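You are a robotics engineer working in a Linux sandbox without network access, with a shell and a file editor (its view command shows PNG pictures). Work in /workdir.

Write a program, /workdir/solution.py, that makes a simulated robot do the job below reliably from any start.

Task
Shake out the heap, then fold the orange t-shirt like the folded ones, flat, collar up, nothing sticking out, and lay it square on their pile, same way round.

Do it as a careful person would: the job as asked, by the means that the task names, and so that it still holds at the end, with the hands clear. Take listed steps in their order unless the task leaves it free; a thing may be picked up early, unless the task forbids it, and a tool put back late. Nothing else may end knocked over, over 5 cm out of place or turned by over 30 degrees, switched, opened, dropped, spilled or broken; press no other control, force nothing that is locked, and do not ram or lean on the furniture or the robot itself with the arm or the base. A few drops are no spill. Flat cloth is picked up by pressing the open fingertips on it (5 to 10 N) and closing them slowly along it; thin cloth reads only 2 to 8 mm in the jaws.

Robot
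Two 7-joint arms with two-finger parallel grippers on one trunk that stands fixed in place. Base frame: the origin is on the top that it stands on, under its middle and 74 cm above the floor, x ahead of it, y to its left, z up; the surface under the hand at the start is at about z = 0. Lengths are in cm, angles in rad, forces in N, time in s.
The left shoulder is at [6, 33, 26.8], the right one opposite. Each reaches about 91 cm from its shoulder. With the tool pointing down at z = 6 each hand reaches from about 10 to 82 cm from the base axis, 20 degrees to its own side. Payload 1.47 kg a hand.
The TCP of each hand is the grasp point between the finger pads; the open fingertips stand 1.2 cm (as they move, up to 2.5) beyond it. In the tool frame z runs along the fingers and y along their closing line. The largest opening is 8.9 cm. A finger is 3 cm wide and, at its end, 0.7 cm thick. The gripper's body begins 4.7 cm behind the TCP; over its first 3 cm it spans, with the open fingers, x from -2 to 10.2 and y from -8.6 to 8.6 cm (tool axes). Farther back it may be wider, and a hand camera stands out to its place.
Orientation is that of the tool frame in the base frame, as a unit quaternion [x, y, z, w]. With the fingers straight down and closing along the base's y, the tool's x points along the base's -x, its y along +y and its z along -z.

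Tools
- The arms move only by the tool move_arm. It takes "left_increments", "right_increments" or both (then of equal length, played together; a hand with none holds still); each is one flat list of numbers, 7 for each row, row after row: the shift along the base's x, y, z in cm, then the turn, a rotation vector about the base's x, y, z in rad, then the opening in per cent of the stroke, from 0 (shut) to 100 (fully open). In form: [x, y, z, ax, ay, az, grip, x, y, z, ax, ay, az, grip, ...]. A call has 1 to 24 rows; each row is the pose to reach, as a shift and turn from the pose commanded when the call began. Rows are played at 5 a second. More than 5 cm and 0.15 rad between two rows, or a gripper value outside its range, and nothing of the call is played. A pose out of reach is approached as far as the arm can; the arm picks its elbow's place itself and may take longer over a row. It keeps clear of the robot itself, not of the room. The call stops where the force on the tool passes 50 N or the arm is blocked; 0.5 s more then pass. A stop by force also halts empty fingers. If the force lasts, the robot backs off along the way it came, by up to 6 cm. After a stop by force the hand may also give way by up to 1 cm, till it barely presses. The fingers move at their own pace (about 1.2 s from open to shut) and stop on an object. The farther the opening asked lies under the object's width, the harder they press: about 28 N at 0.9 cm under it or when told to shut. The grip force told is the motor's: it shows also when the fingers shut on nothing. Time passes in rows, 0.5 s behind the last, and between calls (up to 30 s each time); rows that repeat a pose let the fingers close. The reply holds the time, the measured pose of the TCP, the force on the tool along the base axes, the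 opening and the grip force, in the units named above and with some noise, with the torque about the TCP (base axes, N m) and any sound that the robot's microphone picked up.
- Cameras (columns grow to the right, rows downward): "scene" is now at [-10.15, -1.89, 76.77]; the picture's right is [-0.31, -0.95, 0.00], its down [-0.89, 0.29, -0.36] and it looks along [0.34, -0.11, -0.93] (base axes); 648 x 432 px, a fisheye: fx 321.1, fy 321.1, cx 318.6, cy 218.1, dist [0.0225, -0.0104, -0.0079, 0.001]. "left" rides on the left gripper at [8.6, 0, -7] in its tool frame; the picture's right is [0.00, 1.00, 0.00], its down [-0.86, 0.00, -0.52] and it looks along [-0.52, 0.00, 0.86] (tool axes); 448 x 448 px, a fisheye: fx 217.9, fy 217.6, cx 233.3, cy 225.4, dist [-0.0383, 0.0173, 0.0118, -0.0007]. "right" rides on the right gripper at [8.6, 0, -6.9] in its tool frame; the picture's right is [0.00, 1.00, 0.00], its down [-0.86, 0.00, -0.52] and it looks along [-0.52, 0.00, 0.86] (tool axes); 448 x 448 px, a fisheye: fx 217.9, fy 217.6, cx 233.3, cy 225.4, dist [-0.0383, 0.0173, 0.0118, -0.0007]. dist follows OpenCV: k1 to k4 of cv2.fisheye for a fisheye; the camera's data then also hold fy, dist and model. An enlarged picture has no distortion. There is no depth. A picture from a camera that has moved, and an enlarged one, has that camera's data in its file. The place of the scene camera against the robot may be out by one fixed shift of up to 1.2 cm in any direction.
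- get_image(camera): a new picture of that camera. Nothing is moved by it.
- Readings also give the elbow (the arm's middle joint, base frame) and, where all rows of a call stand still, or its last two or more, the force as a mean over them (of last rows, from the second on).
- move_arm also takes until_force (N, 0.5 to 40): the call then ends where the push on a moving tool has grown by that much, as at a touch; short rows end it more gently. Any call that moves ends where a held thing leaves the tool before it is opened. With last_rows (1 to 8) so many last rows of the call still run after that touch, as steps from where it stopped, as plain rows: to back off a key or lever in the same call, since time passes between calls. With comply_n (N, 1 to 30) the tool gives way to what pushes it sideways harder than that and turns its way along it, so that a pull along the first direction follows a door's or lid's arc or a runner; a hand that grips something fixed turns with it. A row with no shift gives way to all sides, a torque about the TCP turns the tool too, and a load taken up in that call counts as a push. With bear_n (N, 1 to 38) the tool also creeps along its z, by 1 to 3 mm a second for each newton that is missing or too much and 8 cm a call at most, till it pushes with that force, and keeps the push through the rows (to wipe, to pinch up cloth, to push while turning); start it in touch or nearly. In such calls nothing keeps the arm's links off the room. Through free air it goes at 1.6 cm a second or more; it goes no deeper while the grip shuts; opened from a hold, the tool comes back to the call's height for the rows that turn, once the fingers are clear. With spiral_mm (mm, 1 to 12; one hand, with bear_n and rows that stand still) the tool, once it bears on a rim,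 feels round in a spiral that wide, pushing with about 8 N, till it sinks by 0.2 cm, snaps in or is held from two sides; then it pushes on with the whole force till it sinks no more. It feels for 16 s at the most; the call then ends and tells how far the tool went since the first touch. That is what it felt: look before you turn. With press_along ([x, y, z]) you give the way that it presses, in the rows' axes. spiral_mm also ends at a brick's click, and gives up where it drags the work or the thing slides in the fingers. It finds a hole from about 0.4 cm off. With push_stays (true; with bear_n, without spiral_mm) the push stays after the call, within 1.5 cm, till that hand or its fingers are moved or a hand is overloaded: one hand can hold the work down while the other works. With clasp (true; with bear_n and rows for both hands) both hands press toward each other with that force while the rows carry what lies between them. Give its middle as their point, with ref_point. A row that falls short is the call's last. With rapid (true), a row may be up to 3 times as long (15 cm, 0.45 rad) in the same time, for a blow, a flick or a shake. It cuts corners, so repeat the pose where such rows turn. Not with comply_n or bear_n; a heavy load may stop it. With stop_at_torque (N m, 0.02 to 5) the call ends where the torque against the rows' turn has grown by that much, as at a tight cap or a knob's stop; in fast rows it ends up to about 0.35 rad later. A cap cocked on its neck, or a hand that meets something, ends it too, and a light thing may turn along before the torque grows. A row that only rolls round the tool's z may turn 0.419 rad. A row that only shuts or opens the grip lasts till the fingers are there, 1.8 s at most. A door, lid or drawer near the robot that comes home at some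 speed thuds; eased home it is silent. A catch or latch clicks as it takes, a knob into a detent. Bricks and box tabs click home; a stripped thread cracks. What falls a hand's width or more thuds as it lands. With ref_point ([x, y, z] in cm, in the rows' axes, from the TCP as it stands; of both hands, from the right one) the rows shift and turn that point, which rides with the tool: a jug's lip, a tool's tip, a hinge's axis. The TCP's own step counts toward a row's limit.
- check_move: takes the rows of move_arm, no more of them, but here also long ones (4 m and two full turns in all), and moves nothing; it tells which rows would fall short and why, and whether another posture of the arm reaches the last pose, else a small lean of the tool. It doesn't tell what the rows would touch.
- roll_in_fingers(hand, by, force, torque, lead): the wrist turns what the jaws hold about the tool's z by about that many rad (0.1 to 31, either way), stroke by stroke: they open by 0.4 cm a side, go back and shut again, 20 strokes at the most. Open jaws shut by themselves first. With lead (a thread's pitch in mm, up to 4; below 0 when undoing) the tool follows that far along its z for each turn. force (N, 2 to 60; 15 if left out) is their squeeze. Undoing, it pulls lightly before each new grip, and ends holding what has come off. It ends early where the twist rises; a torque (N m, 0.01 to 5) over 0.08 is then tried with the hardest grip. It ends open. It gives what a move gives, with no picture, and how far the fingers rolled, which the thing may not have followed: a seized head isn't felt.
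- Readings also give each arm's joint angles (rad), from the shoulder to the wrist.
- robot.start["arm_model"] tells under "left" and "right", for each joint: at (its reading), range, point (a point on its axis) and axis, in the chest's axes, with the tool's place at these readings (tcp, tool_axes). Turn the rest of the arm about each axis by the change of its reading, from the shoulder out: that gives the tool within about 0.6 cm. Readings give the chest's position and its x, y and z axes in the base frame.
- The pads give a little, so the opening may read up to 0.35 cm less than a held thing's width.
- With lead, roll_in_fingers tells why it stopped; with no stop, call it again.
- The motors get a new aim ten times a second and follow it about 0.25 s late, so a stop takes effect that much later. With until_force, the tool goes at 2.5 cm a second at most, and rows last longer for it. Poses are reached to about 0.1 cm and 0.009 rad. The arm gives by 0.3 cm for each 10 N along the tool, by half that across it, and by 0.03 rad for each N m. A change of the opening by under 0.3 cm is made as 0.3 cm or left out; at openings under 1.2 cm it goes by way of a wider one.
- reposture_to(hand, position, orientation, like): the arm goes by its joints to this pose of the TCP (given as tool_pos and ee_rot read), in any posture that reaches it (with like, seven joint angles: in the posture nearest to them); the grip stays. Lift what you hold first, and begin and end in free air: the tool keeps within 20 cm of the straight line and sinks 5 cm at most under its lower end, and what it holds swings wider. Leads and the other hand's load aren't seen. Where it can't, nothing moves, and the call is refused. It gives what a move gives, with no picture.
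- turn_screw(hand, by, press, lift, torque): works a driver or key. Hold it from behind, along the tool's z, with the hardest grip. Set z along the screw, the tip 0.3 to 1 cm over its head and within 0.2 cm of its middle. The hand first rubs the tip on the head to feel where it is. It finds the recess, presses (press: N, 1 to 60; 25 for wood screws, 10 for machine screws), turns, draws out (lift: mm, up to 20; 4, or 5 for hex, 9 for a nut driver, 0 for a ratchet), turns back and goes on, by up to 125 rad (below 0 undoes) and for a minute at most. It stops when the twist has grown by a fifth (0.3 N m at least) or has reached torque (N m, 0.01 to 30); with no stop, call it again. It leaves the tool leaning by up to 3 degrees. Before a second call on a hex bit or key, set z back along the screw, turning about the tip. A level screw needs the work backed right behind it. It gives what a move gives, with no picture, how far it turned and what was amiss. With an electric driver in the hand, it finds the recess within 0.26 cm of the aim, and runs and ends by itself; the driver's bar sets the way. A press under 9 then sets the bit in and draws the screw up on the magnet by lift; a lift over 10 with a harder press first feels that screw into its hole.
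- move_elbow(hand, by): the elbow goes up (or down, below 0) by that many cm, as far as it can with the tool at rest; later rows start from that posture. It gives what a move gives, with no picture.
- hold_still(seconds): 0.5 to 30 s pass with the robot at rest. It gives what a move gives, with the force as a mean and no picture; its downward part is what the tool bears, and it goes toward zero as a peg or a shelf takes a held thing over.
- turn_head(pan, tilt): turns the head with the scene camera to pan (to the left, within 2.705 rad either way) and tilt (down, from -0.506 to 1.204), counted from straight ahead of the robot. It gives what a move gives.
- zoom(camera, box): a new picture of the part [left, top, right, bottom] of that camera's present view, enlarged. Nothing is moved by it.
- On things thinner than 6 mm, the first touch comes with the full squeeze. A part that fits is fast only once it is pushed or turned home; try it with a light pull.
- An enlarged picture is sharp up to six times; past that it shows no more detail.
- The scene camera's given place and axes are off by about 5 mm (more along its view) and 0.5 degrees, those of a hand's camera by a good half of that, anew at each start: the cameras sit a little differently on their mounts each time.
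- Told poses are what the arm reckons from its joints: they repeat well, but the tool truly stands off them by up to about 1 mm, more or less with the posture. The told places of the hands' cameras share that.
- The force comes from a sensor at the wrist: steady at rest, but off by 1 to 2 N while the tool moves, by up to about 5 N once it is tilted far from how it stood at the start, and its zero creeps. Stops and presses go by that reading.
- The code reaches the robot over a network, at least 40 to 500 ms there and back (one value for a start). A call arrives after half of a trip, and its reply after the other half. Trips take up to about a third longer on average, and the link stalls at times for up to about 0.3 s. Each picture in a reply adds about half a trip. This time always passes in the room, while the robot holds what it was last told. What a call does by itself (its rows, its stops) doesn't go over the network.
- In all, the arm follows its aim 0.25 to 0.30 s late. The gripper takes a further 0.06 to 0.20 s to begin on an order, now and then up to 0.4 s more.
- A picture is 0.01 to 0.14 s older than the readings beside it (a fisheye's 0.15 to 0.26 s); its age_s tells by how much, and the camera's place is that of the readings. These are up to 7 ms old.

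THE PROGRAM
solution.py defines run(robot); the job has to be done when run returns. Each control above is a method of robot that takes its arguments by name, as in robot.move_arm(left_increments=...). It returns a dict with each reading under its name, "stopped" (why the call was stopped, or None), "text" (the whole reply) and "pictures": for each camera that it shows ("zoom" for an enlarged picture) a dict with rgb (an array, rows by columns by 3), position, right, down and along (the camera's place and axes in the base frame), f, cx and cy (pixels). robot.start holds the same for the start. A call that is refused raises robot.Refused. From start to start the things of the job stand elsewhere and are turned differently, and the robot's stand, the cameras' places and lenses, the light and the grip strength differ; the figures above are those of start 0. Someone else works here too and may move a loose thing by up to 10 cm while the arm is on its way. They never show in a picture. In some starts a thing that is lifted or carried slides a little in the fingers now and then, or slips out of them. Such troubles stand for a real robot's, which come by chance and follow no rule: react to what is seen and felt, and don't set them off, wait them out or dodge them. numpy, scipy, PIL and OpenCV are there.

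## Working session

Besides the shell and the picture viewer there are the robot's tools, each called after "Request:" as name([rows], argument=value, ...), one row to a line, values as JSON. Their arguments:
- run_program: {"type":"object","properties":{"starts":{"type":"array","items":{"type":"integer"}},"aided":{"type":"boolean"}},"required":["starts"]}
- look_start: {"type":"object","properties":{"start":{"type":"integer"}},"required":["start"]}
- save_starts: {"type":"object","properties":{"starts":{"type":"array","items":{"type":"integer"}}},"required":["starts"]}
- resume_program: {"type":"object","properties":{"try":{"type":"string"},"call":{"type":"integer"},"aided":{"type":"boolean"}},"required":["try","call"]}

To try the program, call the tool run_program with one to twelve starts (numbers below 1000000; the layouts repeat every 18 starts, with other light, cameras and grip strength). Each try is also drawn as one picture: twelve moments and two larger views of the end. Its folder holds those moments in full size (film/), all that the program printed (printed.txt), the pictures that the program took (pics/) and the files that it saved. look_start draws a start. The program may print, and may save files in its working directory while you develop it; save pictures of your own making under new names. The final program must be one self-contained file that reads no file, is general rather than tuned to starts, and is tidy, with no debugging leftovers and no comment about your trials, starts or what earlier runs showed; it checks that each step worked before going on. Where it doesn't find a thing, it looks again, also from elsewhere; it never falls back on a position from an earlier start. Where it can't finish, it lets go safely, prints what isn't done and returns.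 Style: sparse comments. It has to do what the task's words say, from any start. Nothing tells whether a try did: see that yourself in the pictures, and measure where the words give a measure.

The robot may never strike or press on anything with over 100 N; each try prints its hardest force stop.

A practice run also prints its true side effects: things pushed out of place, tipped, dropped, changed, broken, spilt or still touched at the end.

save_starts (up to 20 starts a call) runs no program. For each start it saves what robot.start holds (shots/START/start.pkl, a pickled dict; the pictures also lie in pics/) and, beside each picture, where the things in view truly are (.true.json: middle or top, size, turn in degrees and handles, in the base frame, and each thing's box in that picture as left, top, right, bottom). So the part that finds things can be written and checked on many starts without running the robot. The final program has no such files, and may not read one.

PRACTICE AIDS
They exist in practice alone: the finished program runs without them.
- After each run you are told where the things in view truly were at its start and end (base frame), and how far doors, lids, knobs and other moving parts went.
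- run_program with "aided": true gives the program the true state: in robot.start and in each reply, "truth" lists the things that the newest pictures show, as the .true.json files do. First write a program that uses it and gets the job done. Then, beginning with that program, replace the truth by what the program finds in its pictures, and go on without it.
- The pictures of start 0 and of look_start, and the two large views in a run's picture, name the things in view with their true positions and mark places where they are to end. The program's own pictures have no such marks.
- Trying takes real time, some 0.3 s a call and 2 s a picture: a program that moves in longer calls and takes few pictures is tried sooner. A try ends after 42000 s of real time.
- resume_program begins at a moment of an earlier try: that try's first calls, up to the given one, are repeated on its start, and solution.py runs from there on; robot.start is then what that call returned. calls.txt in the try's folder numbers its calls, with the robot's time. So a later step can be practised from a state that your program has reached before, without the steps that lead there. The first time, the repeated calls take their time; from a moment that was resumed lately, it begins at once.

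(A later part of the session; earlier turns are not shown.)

```bash
cd /workdir; wc -l /tmp/r15.txt; sed -n 215,420p /tmp/r15.txt | cut -c1-170
```

```text
370 /tmp/r15.txt
match () [63.3 -6.7] 3.15 hem 3 off 0.24 over 0.32 sleeve 16.3 bare 0.057
hanging 41.1 pale 0.102
span 28.9 shoulders
match () [61.4 -4.7] 3.13 hem 1.5 off 0.24 over 0 sleeve 21.2 bare 0.061
hanging 47.4 pale 0.0
span 32.1 hem
match () [63.  -6.9] 3.19 hem 3 off 0.08 over 0 sleeve 20.8 bare 0.037
match (1,) [62.4  1.9] 3.21 hem 3 off 0.05 over 0.08 sleeve 24 bare 0.02
match (1, -1) [63.2  0.2] 3.2 hem 1.5 off 0.03 over 0 sleeve 25.1 bare 0.031
packet [48.   0.1] -3.05 [22.  23.3] bulge 2.4 dent 0.9 spot [-2.8  2.5] D 14.2
match (1, -1) [75.9  1.9] 3.21 hem 0 off 0.3 over 0 sleeve 25.1 bare 0.376
match (1,) [78.   3.2] 3.22 hem 1.5 off 0.34 over 0 sleeve 14 bare 0.478
hanging 42.5 pale 0.0
match () [ 14.9 -24.2] 5.36 hem 0 off 0.34 over 0 sleeve 14 bare 0.625
hanging 51.2 pale 0.0
span 36.2 None
match () [ 65.8 -32.6] 2.36 hem 0 off 0.47 over 18.64 sleeve 25.2 bare 0.236
hanging 39.2 pale 0.0
span 42.8 None
TIME
== 244
match () [ 61.5 -55. ] 2.72 hem 0 off 0.28 over 1.72 sleeve 24.7 bare 0.79
hanging 45.4 pale 0.0
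match () [44.6  0.9] 4.72 hem 0 off 0.65 over 0.04 sleeve 14.7 bare 0.543
hanging 29.7 pale 0.0
span 56.5 hem
match () [ 69.5 -34. ] 2.38 hem 0 off 0.06 over 0.16 sleeve 24.8 bare 0.159
hanging 42.8 pale 0.0
span 33 None
match () [64.5 -9. ] 3.07 hem 0 off 0.29 over 51.36 sleeve 14 bare 0.181
hanging 46.2 pale 0.107
span 29.3 hem
match () [13.9 -1.4] -0.05 hem 0 off 0.19 over 0 sleeve 20.4 bare 0.04
hanging 48.8 pale 0.0
span 29.2 shoulders
match () [12.6 -3.9] -0.04 hem 0 off 0 over 0 sleeve 21.6 bare 0.02
match (-1,) [12.3 -2.2] -0.05 hem 0 off 0 over 0 sleeve 22 bare 0.011
match (-1, 1) [12.6 -3.5] -0.05 hem 0 off 0.01 over 0 sleeve 25.1 bare 0.028
packet [27.2 -4.6] -0.02 [21.  24.6] bulge 0.2 dent 0.4 spot [0.4 4.6] D 16.9
packet [41.4 -5.9] -0.25 [20.7 25.2] bulge 0.2 dent 0.4 spot [-0.1  5.6] D 18.2
depth 5.6
on pile [-0.1  0.1] 0.02 beyond [0.5 0.3]
packet [39.7 34.9] -0.07 [19.6 22.4] bulge 0.8 dent 0.5 spot [0.  3.5] D 14.7
DONE 10 7526
== 198
match () [57.7 -3.4] 3.15 hem 0 off 0.02 over 0 sleeve 25 bare 0.025
match (1,) [58.6  1.6] 3.17 hem 1.5 off 0 over 0 sleeve 24.8 bare 0.007
match (1, -1) [59.6 -0.5] 3.15 hem 1.5 off 0 over 0 sleeve 25.1 bare 0.024
packet [45.3  0.2] -3.09 [21.3 24.2] bulge 1.1 dent 1 spot [-0.6  3.1] D 15.2
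packet [44.4 -8.2] -0.29 [21.3 24.3] bulge 0.5 dent 0.8 spot [-0.4  4.3] D 16.5
depth 7.0
on pile [-0.7  0.6] -0.04 beyond [0.9 1. ]
packet [46.3 38.6] -0.29 [21. 22.] bulge 1.5 dent 0.5 spot [-0.4  3. ] D 14.0
DONE 5 4421
hanging 33.4 pale 0.0
match () [ 73.8 -24.6] 2.4 hem 3 off 0.38 over 0.36 sleeve 24.1 bare 0.726
hanging 65.4 pale 0.0
match () [ 47.1 -37.4] 2.34 hem 1.5 off 0.74 over 1.12 sleeve 24.9 bare 0.666
hanging 29.2 pale 0.0
span 32.2 hem
match () [ 77.2 -13. ] 2.38 hem 0 off 0.12 over 2.32 sleeve 19 bare 0.285
hanging 47 pale 0.195
span 30.8 hem
match () [15.9  1.2] -0.02 hem 0 off 0.22 over 0 sleeve 14.1 bare 0.229
hanging 52.9 pale 0.066
span 34.5 shoulders
match () [ 32.1 -32.9] 1.39 hem 3 off 0.32 over 0 sleeve 21.2 bare 0.079
hanging 40 pale 0.0
span 29.6 hem
match () [71.7 -3.5] 3.14 hem 0 off 0.36 over 69.8 sleeve 19 bare 0.188
hanging 28.5 pale 0.001
span 54.2 None
TIME
== 215
match () [63.8 -8.6] 3.2 hem 0 off 0 over 0 sleeve 25.2 bare 0.0
match (1,) [63.4 -1.2] 3.2 hem 0 off 0 over 0.04 sleeve 25.2 bare 0.002
match (1, -1) [64.7 -3.2] 3.19 hem 0 off 0 over 0.04 sleeve 25.1 bare 0.008
packet [52.1 -3.6] -3.1 [21.1 24.4] bulge 1.4 dent 0.4 spot [-0.1  2.3] D 14.5
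packet [42.5 -6.2] -0.08 [20.9 26.3] bulge 0.5 dent 1.1 spot [0.2 4.8] D 17.9
depth 7.3
on pile [-0.3  0.3] 0.01 beyond [0.6 0.5]
packet [46.1 33.3] 0.02 [20.1 23.2] bulge 0.8 dent 0.4 spot [-0.1  3.1] D 14.7
DONE 5 4717
hanging 33.4 pale 0.0
match () [29.9 19.3] 5.25 hem 0 off 0.64 over 0.24 sleeve 21 bare 0.78
hanging 60.5 pale 0.0
match () [  7.9 -23.4] -0.15 hem 0 off 0.62 over 21.24 sleeve 15.4 bare 0.648
hanging 32.5 pale 0.0
span 58.1 None
match () [74.6 -3.4] 3.77 hem 0 off 0.02 over 0.16 sleeve 23.9 bare 0.13
hanging 44.9 pale 0.104
span 34 None
match () [ 59.7 -22. ] 2.37 hem 0 off 0.36 over 35.96 sleeve 14 bare 0.172
hanging 45.7 pale 0.0
span 31.9 hem
match () [63.  -4.6] 3.1 hem 0 off 0.28 over 0 sleeve 17.4 bare 0.081
hanging 45.4 pale 0.116
span 29.7 shoulders
TIME
== 218
match () [63.7 -4.5] 3.1 hem 0 off 0 over 0 sleeve 25.2 bare 0.011
match (1,) [64.8 -0.6] 3.12 hem 0 off 0 over 0 sleeve 25.1 bare 0.026
match (1, -1) [66.  -3.3] 3.09 hem 0 off 0 over 0 sleeve 25.1 bare 0.022
packet [52.7 -2.6] 3.08 [20.7 24.3] bulge 0.5 dent 0.6 spot [0.  3.1] D 15.3
packet [42.4 -9.1] -0.33 [20.3 24.8] bulge 0.4 dent 0.7 spot [-0.2  5.2] D 17.6
depth 5.5
on pile [-0.2  0.2] 0 beyond [0.2 0.3]
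packet [44.5 39.8] -0.28 [20.3 22.5] bulge 0.9 dent 0.4 spot [0.  3.4] D 14.6
DONE 5 4262
hanging 32.8 pale 0.0
match () [ 60.4 -39.4] 1.95 hem 1.5 off 0.57 over 0.16 sleeve 19.7 bare 0.763
hanging 62 pale 0.0
match () [ 17.9 -38.9] 0.65 hem 0 off 0.72 over 0 sleeve 14 bare 0.709
hanging 32.5 pale 0.093
span 58.1 None
match () [ 74.9 -25.9] 2.46 hem 0 off 0.03 over 0 sleeve 25 bare 0.131
hanging 43 pale 0.0
span 33.5 None
match () [68.4 -5. ] 3.06 hem 0 off 0.32 over 41.56 sleeve 14.9 bare 0.17
hanging 43.8 pale 0.092
span 31.6 hem
match () [11.5 -1.4] 0.02 hem 3 off 0.17 over 0 sleeve 20.8 bare 0.055
hanging 51.9 pale 0.0
span 28.8 shoulders
match () [13.1 -2.7] 0.05 hem 1.5 off 0.08 over 0 sleeve 21.2 bare 0.035
match (-1,) [12.9 -1.8] 0.07 hem 1.5 off 0 over 0 sleeve 24.1 bare 0.019
match (-1, 1) [12.1 -3.6] 0.06 hem 3 off 0 over 0 sleeve 25.1 bare 0.007
TIME
== 219
match () [62.8 -3. ] 3.14 hem 0 off 0 over 0 sleeve 25.2 bare 0.006
match (1,) [63.6  1.1] 3.16 hem 0 off 0 over 0 sleeve 25.2 bare 0.018
match (1, -1) [64.9 -1.2] 3.14 hem 0 off 0 over 0 sleeve 25.1 bare 0.007
packet [51.6 -1. ] -3.13 [21.3 25.3] bulge 0.6 dent 0.6 spot [0.1 3.6] D 16.2
packet [42.9 -7.8] -0.33 [21.1 24.5] bulge 0.6 dent 0.8 spot [-0.2  5.2] D 17.4
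depth 5.2
on pile [-0.5 -0. ] -0.01 beyond [0.6 0.4]
packet [46.5 39.4] -0.22 [20.6 23.5] bulge 0.8 dent 0.4 spot [-0.3  3.8] D 15.5
DONE 5 4164
hanging 33.4 pale 0.0
match () [ 60.9 -37.6] 2.09 hem 0 off 0.58 over 0 sleeve 16.9 bare 0.74
hanging 64.7 pale 0.0
match () [ 18.4 -37.2] 0.61 hem 0 off 0.69 over 0 sleeve 14 bare 0.709
hanging 32.2 pale 0.097
span 55.6 None
match () [ 73.7 -27. ] 2.48 hem 0 off 0.04 over 0 sleeve 22.1 bare 0.15
hanging 33.1 pale 0.0
span 48.6 None
match () [24.4 -3.4] -0.11 hem 3 off 0.07 over 10.88 sleeve 23.1 bare 0.126
hanging 45.6 pale 0.102
span 32.3 hem
match () [13.1 -2.9] -0 hem 1.5 off 0 over 0 sleeve 20.4 bare 0.02
match (-1,) [13.  -1.6] 0 hem 1.5 off 0 over 0 sleeve 22.2 bare 0.022
match (-1, 1) [13.1 -3.6] 0.02 hem 1.5 off 0 over 0 sleeve 25.1 bare 0.016
packet [29.1 -3.9] 0.04 [21.7 23.8] bulge 0.4 dent 0.3 spot [-0.5  5.6] D 17.6
RETRY the shirt is not where it was seen
TIME
```

```bash
cd /workdir; for s in 220 238; do echo == $s; grep -n "^#" runs/015_start$s/log.txt | tail -9 | cut -c1-420; done; echo; grep -n -B3 -A1 "did not get there" runs/015_start222/log.txt | cut -c1-520 | head -40
```

```text
== 220
236:#174 hand_picture:get_image t=337.6 (+0.0, real 2/9877)  
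237:#175 hand_picture:get_image t=337.6 (+0.0, real 3/9880)  
239:#176 pinch:move_arm t=340.2 (+2.6, real 27/9908) | l [32.2, 5.1, 2.6] F[1, 0, 6] o6.88 g2 j3=1.7 | r [28.5, -10.3, 2.8] F[0, 0, 6] o6.8 g2 j3=0.3  
240:#177 pinch:move_arm t=343.7 (+3.5, real 183/10091) | l [32.2, 5.0, 3.4] F[0, 0, 8] o0.72 g22 j3=1.7 | r [28.5, -10.4, 3.4] F[0, 0, 8] o0.76 g17 j3=0.3  
241:#178 move:move_arm t=347.0 (+3.3, real 133/10224) | l [47.0, 0.9, 28.7] F[0, 0, -1] o0.65 g18 j3=1.3 | r [43.4, -14.8, 28.7] F[-1, 0, 1] o0.68 g16 j3=0.4  
242:#179 move:move_arm t=351.1 (+4.1, real 140/10364) | l [46.9, 50.6, 26.3] F[0, 0, -1] o0.65 g18 j3=0.3 | r [46.1, 34.7, 26.2] F[-1, 0, 1] o0.68 g15 j3=2.1  
243:#180 move:move_arm t=356.8 (+5.7, real 175/10538) | l [28.5, 51.6, 7.9] F[2, 0, 2] o0.65 g19 j3=-0.6 | r [27.6, 35.7, 8.2] F[1, 0, 2] o0.68 g15 j3=2.7  
244:#181 let_go:move_arm t=361.4 (+4.6, real 103/10641) | l [24.7, 51.8, 11.3] F[0, 0, 0] o8.68 g0 j3=-1.2 | r [23.8, 35.9, 11.6] F[0, 0, 0] o8.71 g0 j3=2.7  
245:#182 park:move_arm t=363.1 (+1.7, real 5/10646) | l [22.3, 52.0, 21.1] F[0, 0, 0] o8.68 g0 j3=-0.8 | r [23.0, 34.9, 14.9] F[0, 0, 1] o8.71 g0 j3=2.7 right hand out of reach, approached as far as the arm can: row 1 (row 1: the arm would meet the other arm; short by 6.4 cm and 0.0 rad) 
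== 238
159:#118 hand_picture:get_image t=245.4 (+0.0, real 3/7179)  
160:#119 hand_picture:get_image t=245.4 (+0.0, real 4/7184)  
162:#120 pinch:move_arm t=248.5 (+3.1, real 36/7220) | l [29.1, 6.1, 2.5] F[0, 0, 3] o6.8 g1 j3=1.7 | r [25.2, -10.0, 2.7] F[-1, 0, 2] o6.76 g0 j3=0.5  
163:#121 pinch:move_arm t=252.2 (+3.7, real 261/7481) | l [29.1, 6.0, 3.1] F[0, -1, 8] o0.76 g16 j3=1.6 | r [25.3, -9.9, 3.1] F[0, 1, 6] o0.64 g20 j3=0.5  
164:#122 move:move_arm t=255.8 (+3.6, real 218/7699) | l [44.2, 2.8, 31.2] F[0, 0, -2] o0.69 g13 j3=1.1 | r [40.5, -13.3, 31.2] F[0, 1, 0] o0.6 g18 j3=0.5  
165:#123 move:move_arm t=260.3 (+4.5, real 213/7912) | l [48.7, 51.2, 28.9] F[0, -1, -2] o0.69 g12 j3=0.3 | r [47.8, 34.8, 28.8] F[0, 1, 0] o0.6 g19 j3=2.0  
166:#124 move:move_arm t=266.1 (+5.8, real 255/8167) | l [29.4, 52.2, 9.0] F[0, 0, -2] o0.64 g13 j3=-0.7 | r [27.4, 36.1, 8.7] F[0, 0, 0] o0.56 g17 j3=2.7 left hand out of reach, approached as far as the arm can: row 12 (row 12: the arm would meet the other arm; short by 1.2 cm and 0.035 rad) 
167:#125 let_go:move_arm t=270.9 (+4.8, real 147/8313) | l [25.6, 52.4, 12.6] F[0, 0, -2] o8.68 g0 j3=-1.2 | r [23.5, 36.4, 12.2] F[-1, 0, 0] o8.68 g0 j3=2.6  
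168:#126 park:move_arm t=271.9 (+1.0, real 7/8320) | l [22.8, 52.6, 22.1] F[0, 0, -1] o8.68 g0 j3=-0.8 | r [22.9, 35.6, 14.5] F[0, 0, 1] o8.68 g0 j3=2.6 right hand out of reach, approached as far as the arm can: row 1 (row 1: the arm would meet the other arm; short by 7.5 cm and 0.0 rad) 

171-look 10 1444 {'top_z': 3.2, 'own_corners': [[13.7, -22.1, 0.6], [15.4, 1.4, 1.5], [45.1, -2.8, 0.5], [48.2, -29.1, 0.9]], 'lies_open': 0.76, 'neck': [61.1, -7.0, 0.3]}
172-match (-1,) [12.8 -3.6] -0.07 hem 1.5 off 0.0 over 0.0 sleeve 24.2 bare 0.023 ease 1
173-#128 pinch:move_arm t=255.0 (+4.5, real 19/6745) | l [46.1, -23.9, 17.4] F[0, 0, 0] o4.72 g0 j3=1.3 | r [22.4, -23.7, 17.3] F[1, 0, 0] o4.76 g0 j3=0.6 left hand out of reach, approached as far as the arm can: row 7 (row 7: the arm would meet the other arm; short by 5.6 cm and 0.017 rad) / right hand out of reach, approached as far as the arm can: row 7 (row 7: the arm would meet the other arm; short by 2.1 c 
174:RETRY a hand did not get there
175-#129 withdraw:move_arm t=256.6 (+1.6, real 7/6752) | l [48.4, -24.0, 27.4] F[0, 0, 0] o4.4 g0 j3=1.3 | r [20.0, -23.7, 27.3] F[1, 0, 0] o4.44 g0 j3=0.4  
--
179-look 11 1445 {'top_z': 3.2, 'own_corners': [[13.7, -22.1, 0.6], [15.4, 1.4, 1.5], [45.1, -2.8, 0.5], [48.2, -29.1, 0.9]], 'lies_open': 0.76, 'neck': [61.1, -7.0, 0.3]}
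180-match (-1,) [12.9 -3.5] -0.07 hem 1.5 off 0.0 over 0.0 sleeve 24.4 bare 0.023 ease 1
181-#133 pinch:move_arm t=268.2 (+4.8, real 21/6805) | l [46.0, -24.2, 17.5] F[0, 0, 0] o4.72 g0 j3=3.0 | r [22.3, -23.5, 17.4] F[1, 0, 0] o4.76 g0 j3=0.5 left hand out of reach, approached as far as the arm can: row 7 (row 7: the arm would meet the other arm; short by 5.7 cm and 0.017 rad) / right hand out of reach, approached as far as the arm can: row 7 (row 7: the arm would meet the other arm; short by 2.1 c 
182:RETRY a hand did not get there
183-#134 withdraw:move_arm t=270.7 (+2.5, real 10/6815) | l [48.4, -24.3, 27.5] F[0, 0, 0] o4.4 g0 j3=2.6 | r [19.8, -23.4, 27.4] F[1, 0, 0] o4.44 g0 j3=0.4  
--
187-look 12 1446 {'top_z': 3.2, 'own_corners': [[13.7, -22.1, 0.6], [15.4, 1.4, 1.5], [45.1, -2.8, 0.5], [48.2, -29.1, 0.9]], 'lies_open': 0.76, 'neck': [61.1, -7.0, 0.3]}
188-match (-1,) [12.9 -3.5] -0.07 hem 1.5 off 0.0 over 0.0 sleeve 24.4 bare 0.022 ease 1
189-#138 pinch:move_arm t=282.0 (+3.6, real 14/6864) | l [44.6, -18.9, 18.1] F[-1, 0, -1] o4.72 g0 j3=2.5 | r [22.8, -25.3, 18.4] F[1, 0, 0] o4.76 g0 j3=0.4 left hand out of reach, approached as far as the arm can: row 7 (row 7: the arm would meet the other arm; short by 6.9 cm and 0.035 rad) / right hand out of reach, approached as far as the arm can: row 7 (row 7: the arm would meet the other arm; short by 2.2 c STOP
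190:RETRY a hand did not get there
191-#139 withdraw:move_arm t=283.6 (+1.6, real 8/6872) | l [47.6, -18.1, 28.3] F[0, 0, 0] o4.44 g0 j3=2.5 | r [19.9, -26.1, 28.4] F[0, 0, 0] o4.44 g0 j3=0.3 stops so far: 1 
```

```bash
cd /workdir; cat dev/sheet.py dev/t8.py; ls runs/015_start222 | head -50; python3 dev/sheet.py 015 222,226 'look*.png' 6 320 2>&1 | tail -3
```

```text
"""sheet.py ROUND starts(comma) pattern [cols] [width]: contact sheet into pics/m.png"""
import sys,glob,cv2,numpy as np,os
rnd,starts,pat=sys.argv[1:4]; cols=int(sys.argv[4]) if len(sys.argv)>4 else 0; W=int(sys.argv[5]) if len(sys.argv)>5 else 380
rows=[]
for s in starts.split(','):
    fs=[f for p in pat.split(',') for f in sorted(glob.glob(f'/workdir/runs/{int(rnd):03d}_*start{s}/{p}')) if '/000_' not in f]
    r=[]
    for f in fs:
        im=cv2.imread(f)
        if os.environ.get('CROP') and 'look' in f:
            a=[int(v) for v in os.environ['CROP'].split(',')]; im=im[a[0]:a[1],a[2]:a[3]]
        im=cv2.resize(im,(W,int(im.shape[0]*W/im.shape[1])),interpolation=cv2.INTER_AREA)
        cv2.putText(im,f'{s} {os.path.basename(f)[:-4]}',(4,14),0,0.45,(255,255,0),1); r.append(im)
    rows.append(r)
if cols:
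    a=sum(rows,[]); rows=[a[i:i+cols] for i in range(0,len(a),cols)]
n=max(map(len,rows)); out=[]
for r in rows:
    if not r: continue
    H=max(i.shape[0] for i in r); o=np.zeros((H,n*W,3),np.uint8)
    for j,i in enumerate(r): o[:i.shape[0],j*W:(j+1)*W]=i
    out.append(o)
cv2.imwrite('/workdir/pics/m.png',np.vstack(out))
"""t8.py ROUND starts: what the present code decides at each recorded look"""
from replay import *
import multiprocessing as mp
rnd=int(sys.argv[1])
def one(s):
    out,ims=[],[]
    for n,J,t in looks(rnd,s):
        act=[]
        if J.hold: J.frame=J.landing(t['neck'][0]>35,59.3,25)
        im=S.top_view(J.pic,0.4)[...,::-1].copy(); px=lambda p:S.to_px(p).astype(int)
        def pairs(J,rim,corners,pairs):
            for p in rim.edge[rim.stitched][::3]: cv2.circle(im,px(p),2,(0,255,255),-1)
            for i in corners: cv2.line(im,px(rim.edge[i]),px(rim.edge[i]+S.unit(rim.out[i])*3),(255,0,0),2)
        S.dev_pairs=pairs
        def two(ends,hem):
            J.hold=hem
            act.append(f'two {hem}')
            for p,_ in ends: cv2.circle(im,px(p),8,(0,255,0) if hem else (255,255,255),3)
            J.held=[p for p,_ in ends]
        def one_(p,out,z=0): act.append('one'); cv2.circle(im,px(p),8,(255,0,255),3); J.held=[np.array([38,-42])]
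        def side(f,s_):
            act.append(f'side {s_}'); J.frame,J.folded=f,(*J.folded,s_)
            for p in f.at(*S.SHIRT.T): cv2.circle(im,px(p),1,(0,255,0),-1)
        J.shake_two,J.shake_one,J.fold_side=two,one_,side
        J.fold_half=lambda f:act.append('half'); J.tow=lambda k:act.append('tow'); J.carry=lambda *a:act.append('carry'); J.search=lambda laid:act.append('search'); J.laid=None
        J.look=lambda:None
        J.step(); del J.look
        if J.mask is not None: cv2.polylines(im,[px(S.outline(J.mask))],True,(255,255,0),1)
        out.append(f'{s}.{n} {act} | '+' | '.join(LINES)); LINES.clear()
        im=cv2.resize(im[20:400,160:660],(250,190),interpolation=cv2.INTER_AREA); cv2.putText(im,f'{s}.{n} {act}',(4,14),0,0.45,(255,255,0),1); ims.append(im)
    return out,ims
res=mp.Pool(6).map(one,[int(v) for v in sys.argv[2].split(',')])
for o,_ in res: print('\n'.join(l[:330] for l in o)) if len(sys.argv)>3 else 0
a=sum((i for _,i in res),[]); a+=[a[0]*0]*(-len(a)%8)
cv2.imwrite('/workdir/pics/m.png',np.vstack([np.hstack(a[i:i+8]) for i in range(0,len(a),8)]))
calls.txt
film
film.png
log.txt
look01.png
look02.png
look03.png
look04.png
look05.png
look06.png
look07.png
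look08.png
look09.png
look10.png
look11.png
look12.png
look13.png
look14.png
look15.png
look16.png
look17.png
pics
printed.txt
solution.py
```

```bash
cd /workdir; sed -n 1,215p /tmp/r15.txt | cut -c1-120
```

```text
== 217
match () [ 65.1 -46. ] 2.89 hem 1.5 off 0.21 over 0.2 sleeve 25.2 bare 0.825
hanging 55.4 pale 0.0
match () [ 16.5 -59.7] 1.28 hem 0 off 0.21 over 4.6 sleeve 14 bare 0.559
RETRY the shirt is not where it was seen
match () [ 16.7 -59.8] 1.29 hem 0 off 0.22 over 4.32 sleeve 14 bare 0.557
hanging 30.5 pale 0.121
span 38.4 None
match () [ 60.4 -25. ] 1.61 hem 0 off 0.34 over 0.08 sleeve 25.2 bare 0.365
RETRY the shirt is not where it was seen
match () [ 60.5 -24.9] 1.62 hem 0 off 0.36 over 0.04 sleeve 25.2 bare 0.364
hanging 24.7 pale 0.058
span 36.3 None
match () [49.2 29.5] 4.91 hem 0 off 0.26 over 3.56 sleeve 20.4 bare 0.399
hanging 30.6 pale 0.0
span 47.8 None
match () [42.1 14.7] 5.43 hem 0 off 0.13 over 8.68 sleeve 20.8 bare 0.13
hanging 47.5 pale 0.0
span 30.4 hem
match () [63.3 -2.8] 3.13 hem 0 off 0.18 over 0 sleeve 19.4 bare 0.064
hanging 41.6 pale 0.096
span 29.3 shoulders
match () [61.5 -3.6] 3.16 hem 0 off 0.18 over 0 sleeve 22.8 bare 0.043
hanging 47 pale 0.0
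span 32.6 hem
match () [61.  -3.1] 3.15 hem 0 off 0.11 over 0 sleeve 20.8 bare 0.05
match (1,) [61.9  1. ] 3.15 hem 0 off 0.08 over 0 sleeve 23.1 bare 0.037
match (1, -1) [62.5 -0.8] 3.14 hem 0 off 0.02 over 0 sleeve 25.1 bare 0.034
packet [48.2  0.4] -3.12 [23.6 22.7] bulge 1.2 dent 0.9 spot [-2.5  2.4] D 13.7
packet [43.5 -7. ] -0.27 [23.1 23.8] bulge 0.6 dent 1.4 spot [-2.5  4.9] D 16.7
depth 5.2
on pile [-0.5 -0.4] 0.06 beyond [1.4 0.5]
packet [42.9 40.4] -0.04 [22.4 23. ] bulge 1.2 dent 0.9 spot [-1.9  3.4] D 14.9
DONE 14 10227
== 220
match () [ 56.2 -45.4] 2.78 hem 0 off 0.27 over 0.24 sleeve 25.2 bare 0.822
hanging 51.1 pale 0.0
match () [ 10.8 -49.7] 0.5 hem 0 off 0.27 over 0 sleeve 25.2 bare 0.573
hanging 28.8 pale 0.137
span 43.2 None
match () [ 69.3 -22.7] 2.22 hem 0 off 0.22 over 0 sleeve 14 bare 0.319
RETRY the cloth slipped out
match () [46.7 -6.2] 1.27 hem 0 off 0.13 over 0.08 sleeve 14 bare 0.562
RETRY the fingers caught more than the shirt
match () [44.6 -6. ] 1.14 hem 0 off 0.18 over 3.08 sleeve 14 bare 0.55
hanging 51.4 pale 0.0
match () [42.3 -1. ] 4.9 hem 0 off 0.4 over 0 sleeve 25.2 bare 0.477
hanging 28.8 pale 0.158
span 44.1 None
match () [48.1 20.4] 4.78 hem 0 off 0.25 over 0 sleeve 19.6 bare 0.28
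hanging 32.5 pale 0.107
span 53.8 None
match () [65.  11.6] 3.9 hem 0 off 0.07 over 0 sleeve 25 bare 0.168
hanging 34.2 pale 0.0
span 51 None
match () [14.6 -2.2] -0.01 hem 3 off 0.08 over 6 sleeve 25.2 bare 0.168
hanging 46.6 pale 0.104
span 32.4 hem
match () [10.1 -3.6] -0.01 hem 0 off 0 over 0 sleeve 21 bare 0.03
match (-1,) [ 9.4 -2.3] -0.02 hem 0 off 0 over 0 sleeve 21.8 bare 0.033
match (-1, 1) [ 9.1 -4.3] 0.01 hem 0 off 0 over 0 sleeve 25.1 bare 0.017
packet [22.9 -4.3] 0.04 [21.1 24.2] bulge 0.2 dent 0.2 spot [-0.4  5. ] D 17.1
RETRY the shirt is not where it was seen
packet [22.8 -4.3] 0.03 [21.1 24.1] bulge 0.2 dent 0.2 spot [-0.4  5. ] D 17.0
packet [39.7 -5.3] -0.23 [20.9 24.7] bulge 0.3 dent 0.3 spot [-0.5  5.2] D 17.6
depth 5.3
Traceback (most recent call last):
== 222
match () [ 23.8 -28.5] 5.35 hem 3 off 0.29 over 0 sleeve 14 bare 0.771
hanging 43.5 pale 0.0
match () [ 26.4 -60.8] 1.59 hem 0 off 0.48 over 0 sleeve 20.4 bare 0.456
RETRY the shirt is not where it was seen
match () [ 26.6 -60.8] 1.6 hem 0 off 0.48 over 0 sleeve 20.8 bare 0.457
hanging 30.5 pale 0.032
span 40.2 None
match () [60.  11.4] 4.65 hem 1.5 off 0.22 over 0 sleeve 25.2 bare 0.175
hanging 45.6 pale 0.031
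span 39.7 None
match () [57.8 15. ] 4.06 hem 0 off 0.32 over 42.04 sleeve 14 bare 0.203
hanging 50.6 pale 0.107
span 33.5 hem
match () [11.6 -3.9] -0.12 hem 1.5 off 0.17 over 0.04 sleeve 17.4 bare 0.068
hanging 49.1 pale 0.0
span 29 shoulders
match () [ 61.8 -19. ] 2.51 hem 0 off 0.31 over 91.56 sleeve 14 bare 0.166
hanging 47.3 pale 0.072
span 27.6 hem
match () [ 9.2 -3. ] -0.03 hem 3 off 0.33 over 0 sleeve 17.4 bare 0.085
hanging 52.9 pale 0.0
span 30.9 shoulders
match () [12.8 -4.8] -0.08 hem 1.5 off 0.06 over 0 sleeve 22.9 bare 0.037
match (-1,) [12.8 -3.6] -0.07 hem 1.5 off 0 over 0 sleeve 24.2 bare 0.023
RETRY a hand did not get there
match (-1,) [12.9 -3.5] -0.07 hem 1.5 off 0 over 0 sleeve 24.4 bare 0.023
RETRY a hand did not get there
match (-1,) [12.9 -3.5] -0.07 hem 1.5 off 0 over 0 sleeve 24.4 bare 0.022
RETRY a hand did not get there
hanging 38.7 pale 0.0
span 44.7 None
match () [49.4 11.4] 4.73 hem 1.5 off 0.02 over 0 sleeve 24.9 bare 0.106
hanging 52.3 pale 0.0
span 27.9 hem
match () [ 58.2 -20.1] 2.42 hem 0 off 0.55 over 18.6 sleeve 14 bare 0.271
hanging 39 pale 0.0
span 46.9 None
match () [48.8 11.6] 4.85 hem 1.5 off 0.07 over 0.28 sleeve 25 bare 0.153
hanging 50 pale 0.114
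span 27.6 hem
TIME
== 226
match () [ 62.3 -53.3] 2.74 hem 0 off 0.25 over 1.32 sleeve 24.8 bare 0.799
hanging 40.5 pale 0.0
match () [ 63.1 -26.8] 3.06 hem 0 off 0.5 over 0 sleeve 20.4 bare 0.602
hanging 43.7 pale 0.0
span 40.6 None
match () [63.7 -9.5] 3.14 hem 0 off 0.12 over 18.52 sleeve 16.4 bare 0.062
hanging 30.4 pale 0.003
span 52.4 None
match () [42.   6.7] 5.35 hem 0 off 0.13 over 6.92 sleeve 19.2 bare 0.162
hanging 45.6 pale 0.09
span 32.1 hem
match () [13.4 -1.5] -0.06 hem 0 off 0.18 over 0 sleeve 19.9 bare 0.073
hanging 51.6 pale 0.0
span 27.3 shoulders
match () [ 58.2 -16.7] 2.48 hem 0 off 0.34 over 45.44 sleeve 14 bare 0.114
hanging 47 pale 0.092
span 31.8 hem
match () [13.6 -0.4] -0.04 hem 0 off 0.22 over 0 sleeve 19.5 bare 0.057
hanging 49.4 pale 0.0
span 26.5 shoulders
match () [11.6 -3.1] -0.05 hem 1.5 off 0.08 over 0 sleeve 20.8 bare 0.042
match (-1,) [13.2 -1.2] -0.06 hem 0 off 0.01 over 0 sleeve 22 bare 0.02
RETRY a hand did not get there
match (-1,) [11.7 -1.1] -0.06 hem 1.5 off 0.01 over 0 sleeve 22.2 bare 0.011
RETRY a hand did not get there
match (-1,) [11.7 -1.1] -0.06 hem 1.5 off 0.01 over 0 sleeve 22.2 bare 0.012
RETRY a hand did not get there
hanging 39.1 pale 0.0
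span 43.7 None
match () [48.4 17.1] 4.72 hem 1.5 off 0.22 over 0 sleeve 25.2 bare 0.123
hanging 41 pale 0.052
span 38.7 None
match () [ 24.  -23.7] 0.77 hem 0 off 0.48 over 55.2 sleeve 24.1 bare 0.179
hanging 50.3 pale 0.113
span 30 hem
match () [34.4 30.3] 4.82 hem 0 off 0.43 over 45.12 sleeve 25.1 bare 0.336
hanging 27.6 pale 0.005
span 53.7 None
TIME
== 235
match () [ 65.5 -45.5] 2.94 hem 1.5 off 0.2 over 0.16 sleeve 25.2 bare 0.831
hanging 41.1 pale 0.0
match () [52.9  1.8] 4.36 hem 0 off 0.39 over 0 sleeve 14 bare 0.622
RETRY the fingers missed the cloth
match () [ 61.8 -22. ] 3.16 hem 0 off 0.5 over 20.08 sleeve 14 bare 0.655
hanging 35 pale 0.0
span 47.3 None
match () [65.1 13.1] 4 hem 0 off 0.11 over 0 sleeve 25.2 bare 0.136
hanging 49.5 pale 0.204
span 29.6 hem
match () [11.7 -5.1] 0.04 hem 0 off 0.15 over 1.96 sleeve 18.9 bare 0.205
hanging 50.7 pale 0.0
span 35.1 shoulders
match () [ 19.9 -16. ] 0.78 hem 0 off 0.42 over 81.84 sleeve 23.6 bare 0.145
hanging 35.4 pale 0.42
span 31.7 hem
match () [27.1 20.9] 5.4 hem 0 off 0.38 over 74.32 sleeve 25.2 bare 0.194
hanging 51.3 pale 0.126
span 29.3 hem
match () [57.5  8.2] 3.7 hem 1.5 off 0.4 over 10.56 sleeve 14 bare 0.186
hanging 48 pale 0.0
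span 33 shoulders
match () [12.  -1.8] -0.02 hem 0 off 0.12 over 0 sleeve 18.8 bare 0.044
match (-1,) [12.1 -0.2] -0.02 hem 0 off 0 over 0 sleeve 24.6 bare 0.015
match (-1, 1) [12.2 -2. ] -0.01 hem 0 off 0 over 0 sleeve 25.1 bare 0.005
packet [26.2 -1.6] 0.02 [25.  23.2] bulge 2.6 dent 1.5 spot [1.  4.1] D 15.7
match (-1, 1) [14.5 -2.2] -0.02 hem 0 off 0.41 over 25.48 sleeve 25.1 bare 0.484
match (-1,) [14.6 -0.6] -0.02 hem 0 off 0.45 over 10.16 sleeve 14 bare 0.586
hanging 37.2 pale 0.0
match () [ 58. -49.] 1.94 hem 0 off 0.47 over 0 sleeve 18.4 bare 0.665
hanging 25.8 pale 0.002
span 33.7 None
TIME
== 238
match () [ 58.  -42.5] 2.84 hem 0 off 0.24 over 0.08 sleeve 25.2 bare 0.82
hanging 56.2 pale 0.0
match () [ 40.7 -59.8] 2.27 hem 0 off 0.39 over 0 sleeve 25.2 bare 0.565
hanging 35.7 pale 0.051
span 38.5 None
match () [54.6 17.5] 4.62 hem 1.5 off 0.27 over 0 sleeve 25.2 bare 0.329
hanging 28.4 pale 0.102
span 43.4 None
match () [21.  -5.3] 0.1 hem 1.5 off 0.23 over 1.6 sleeve 16.8 bare 0.197
hanging 32.9 pale 0.0
span 50 None
match () [17.2 -3.7] -0.03 hem 3 off 0.18 over 8 sleeve 24.9 bare 0.13
hanging 43 pale 0.088
span 32.4 hem
match () [ 9.7 -1.4] 0.02 hem 0 off 0 over 0.2 sleeve 20.6 bare 0.039
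match (-1,) [9.3 0.2] 0.01 hem 0 off 0.03 over 0 sleeve 22.1 bare 0.042
match (-1, 1) [ 9.6 -2. ] 0.02 hem 0 off 0 over 0 sleeve 25.1 bare 0.016
packet [23.5 -1.8] 0.02 [21.2 25.8] bulge 0.9 dent 0.6 spot [-1.2  8.2] D 21.1
packet [38.4 -3.9] -0.24 [20.8 26.6] bulge 1 dent 0.5 spot [-1.   9.2] D 22.5
depth 5.2
Traceback (most recent call last):
== 240
match () [ 23.8 -27.8] 5.33 hem 3 off 0.27 over 0 sleeve 25.2 bare 0.774
hanging 42.3 pale 0.0
match () [26.2 -4.4] 4.8 hem 0 off 0.68 over 0.4 sleeve 15.9 bare 0.497
hanging 28.1 pale 0.0
span 47.8 None
match () [ 54.5 -41.8] 1.46 hem 3 off 0.14 over 24 sleeve 22.7 bare 0.146
hanging 47.7 pale 0.0
span 29.7 hem
match () [63.3 -6.7] 3.15 hem 3 off 0.24 over 0.32 sleeve 16.3 bare 0.057
```

```bash
cd /workdir; CROP=0,380,60,560 python3 dev/sheet.py 015 222,226 'look*.png' 7 280
```

```text
(no output)
```

View /workdir/pics/m.png

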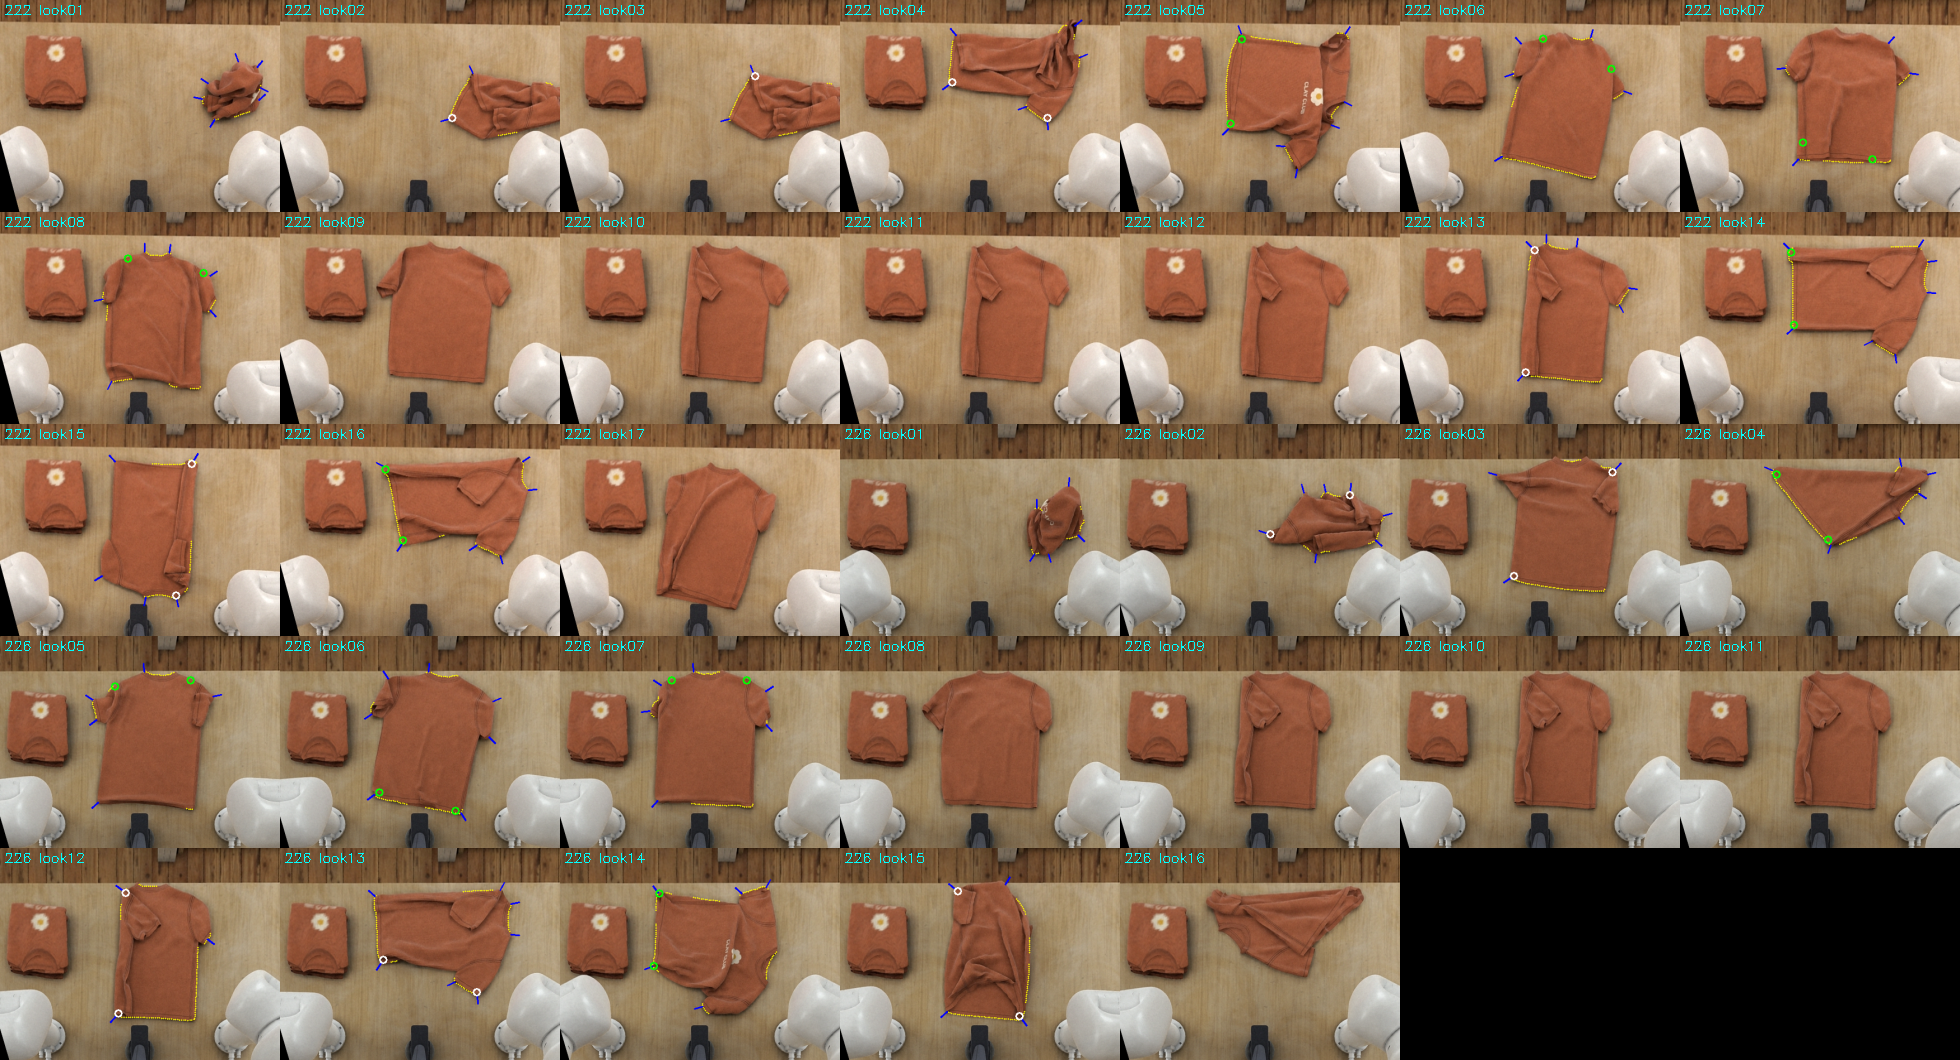

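```bash
cd /workdir; CROP=0,380,60,560 python3 dev/sheet.py 015 217,240,235 'look*.png' 7 280
```

```text
(no output)
```

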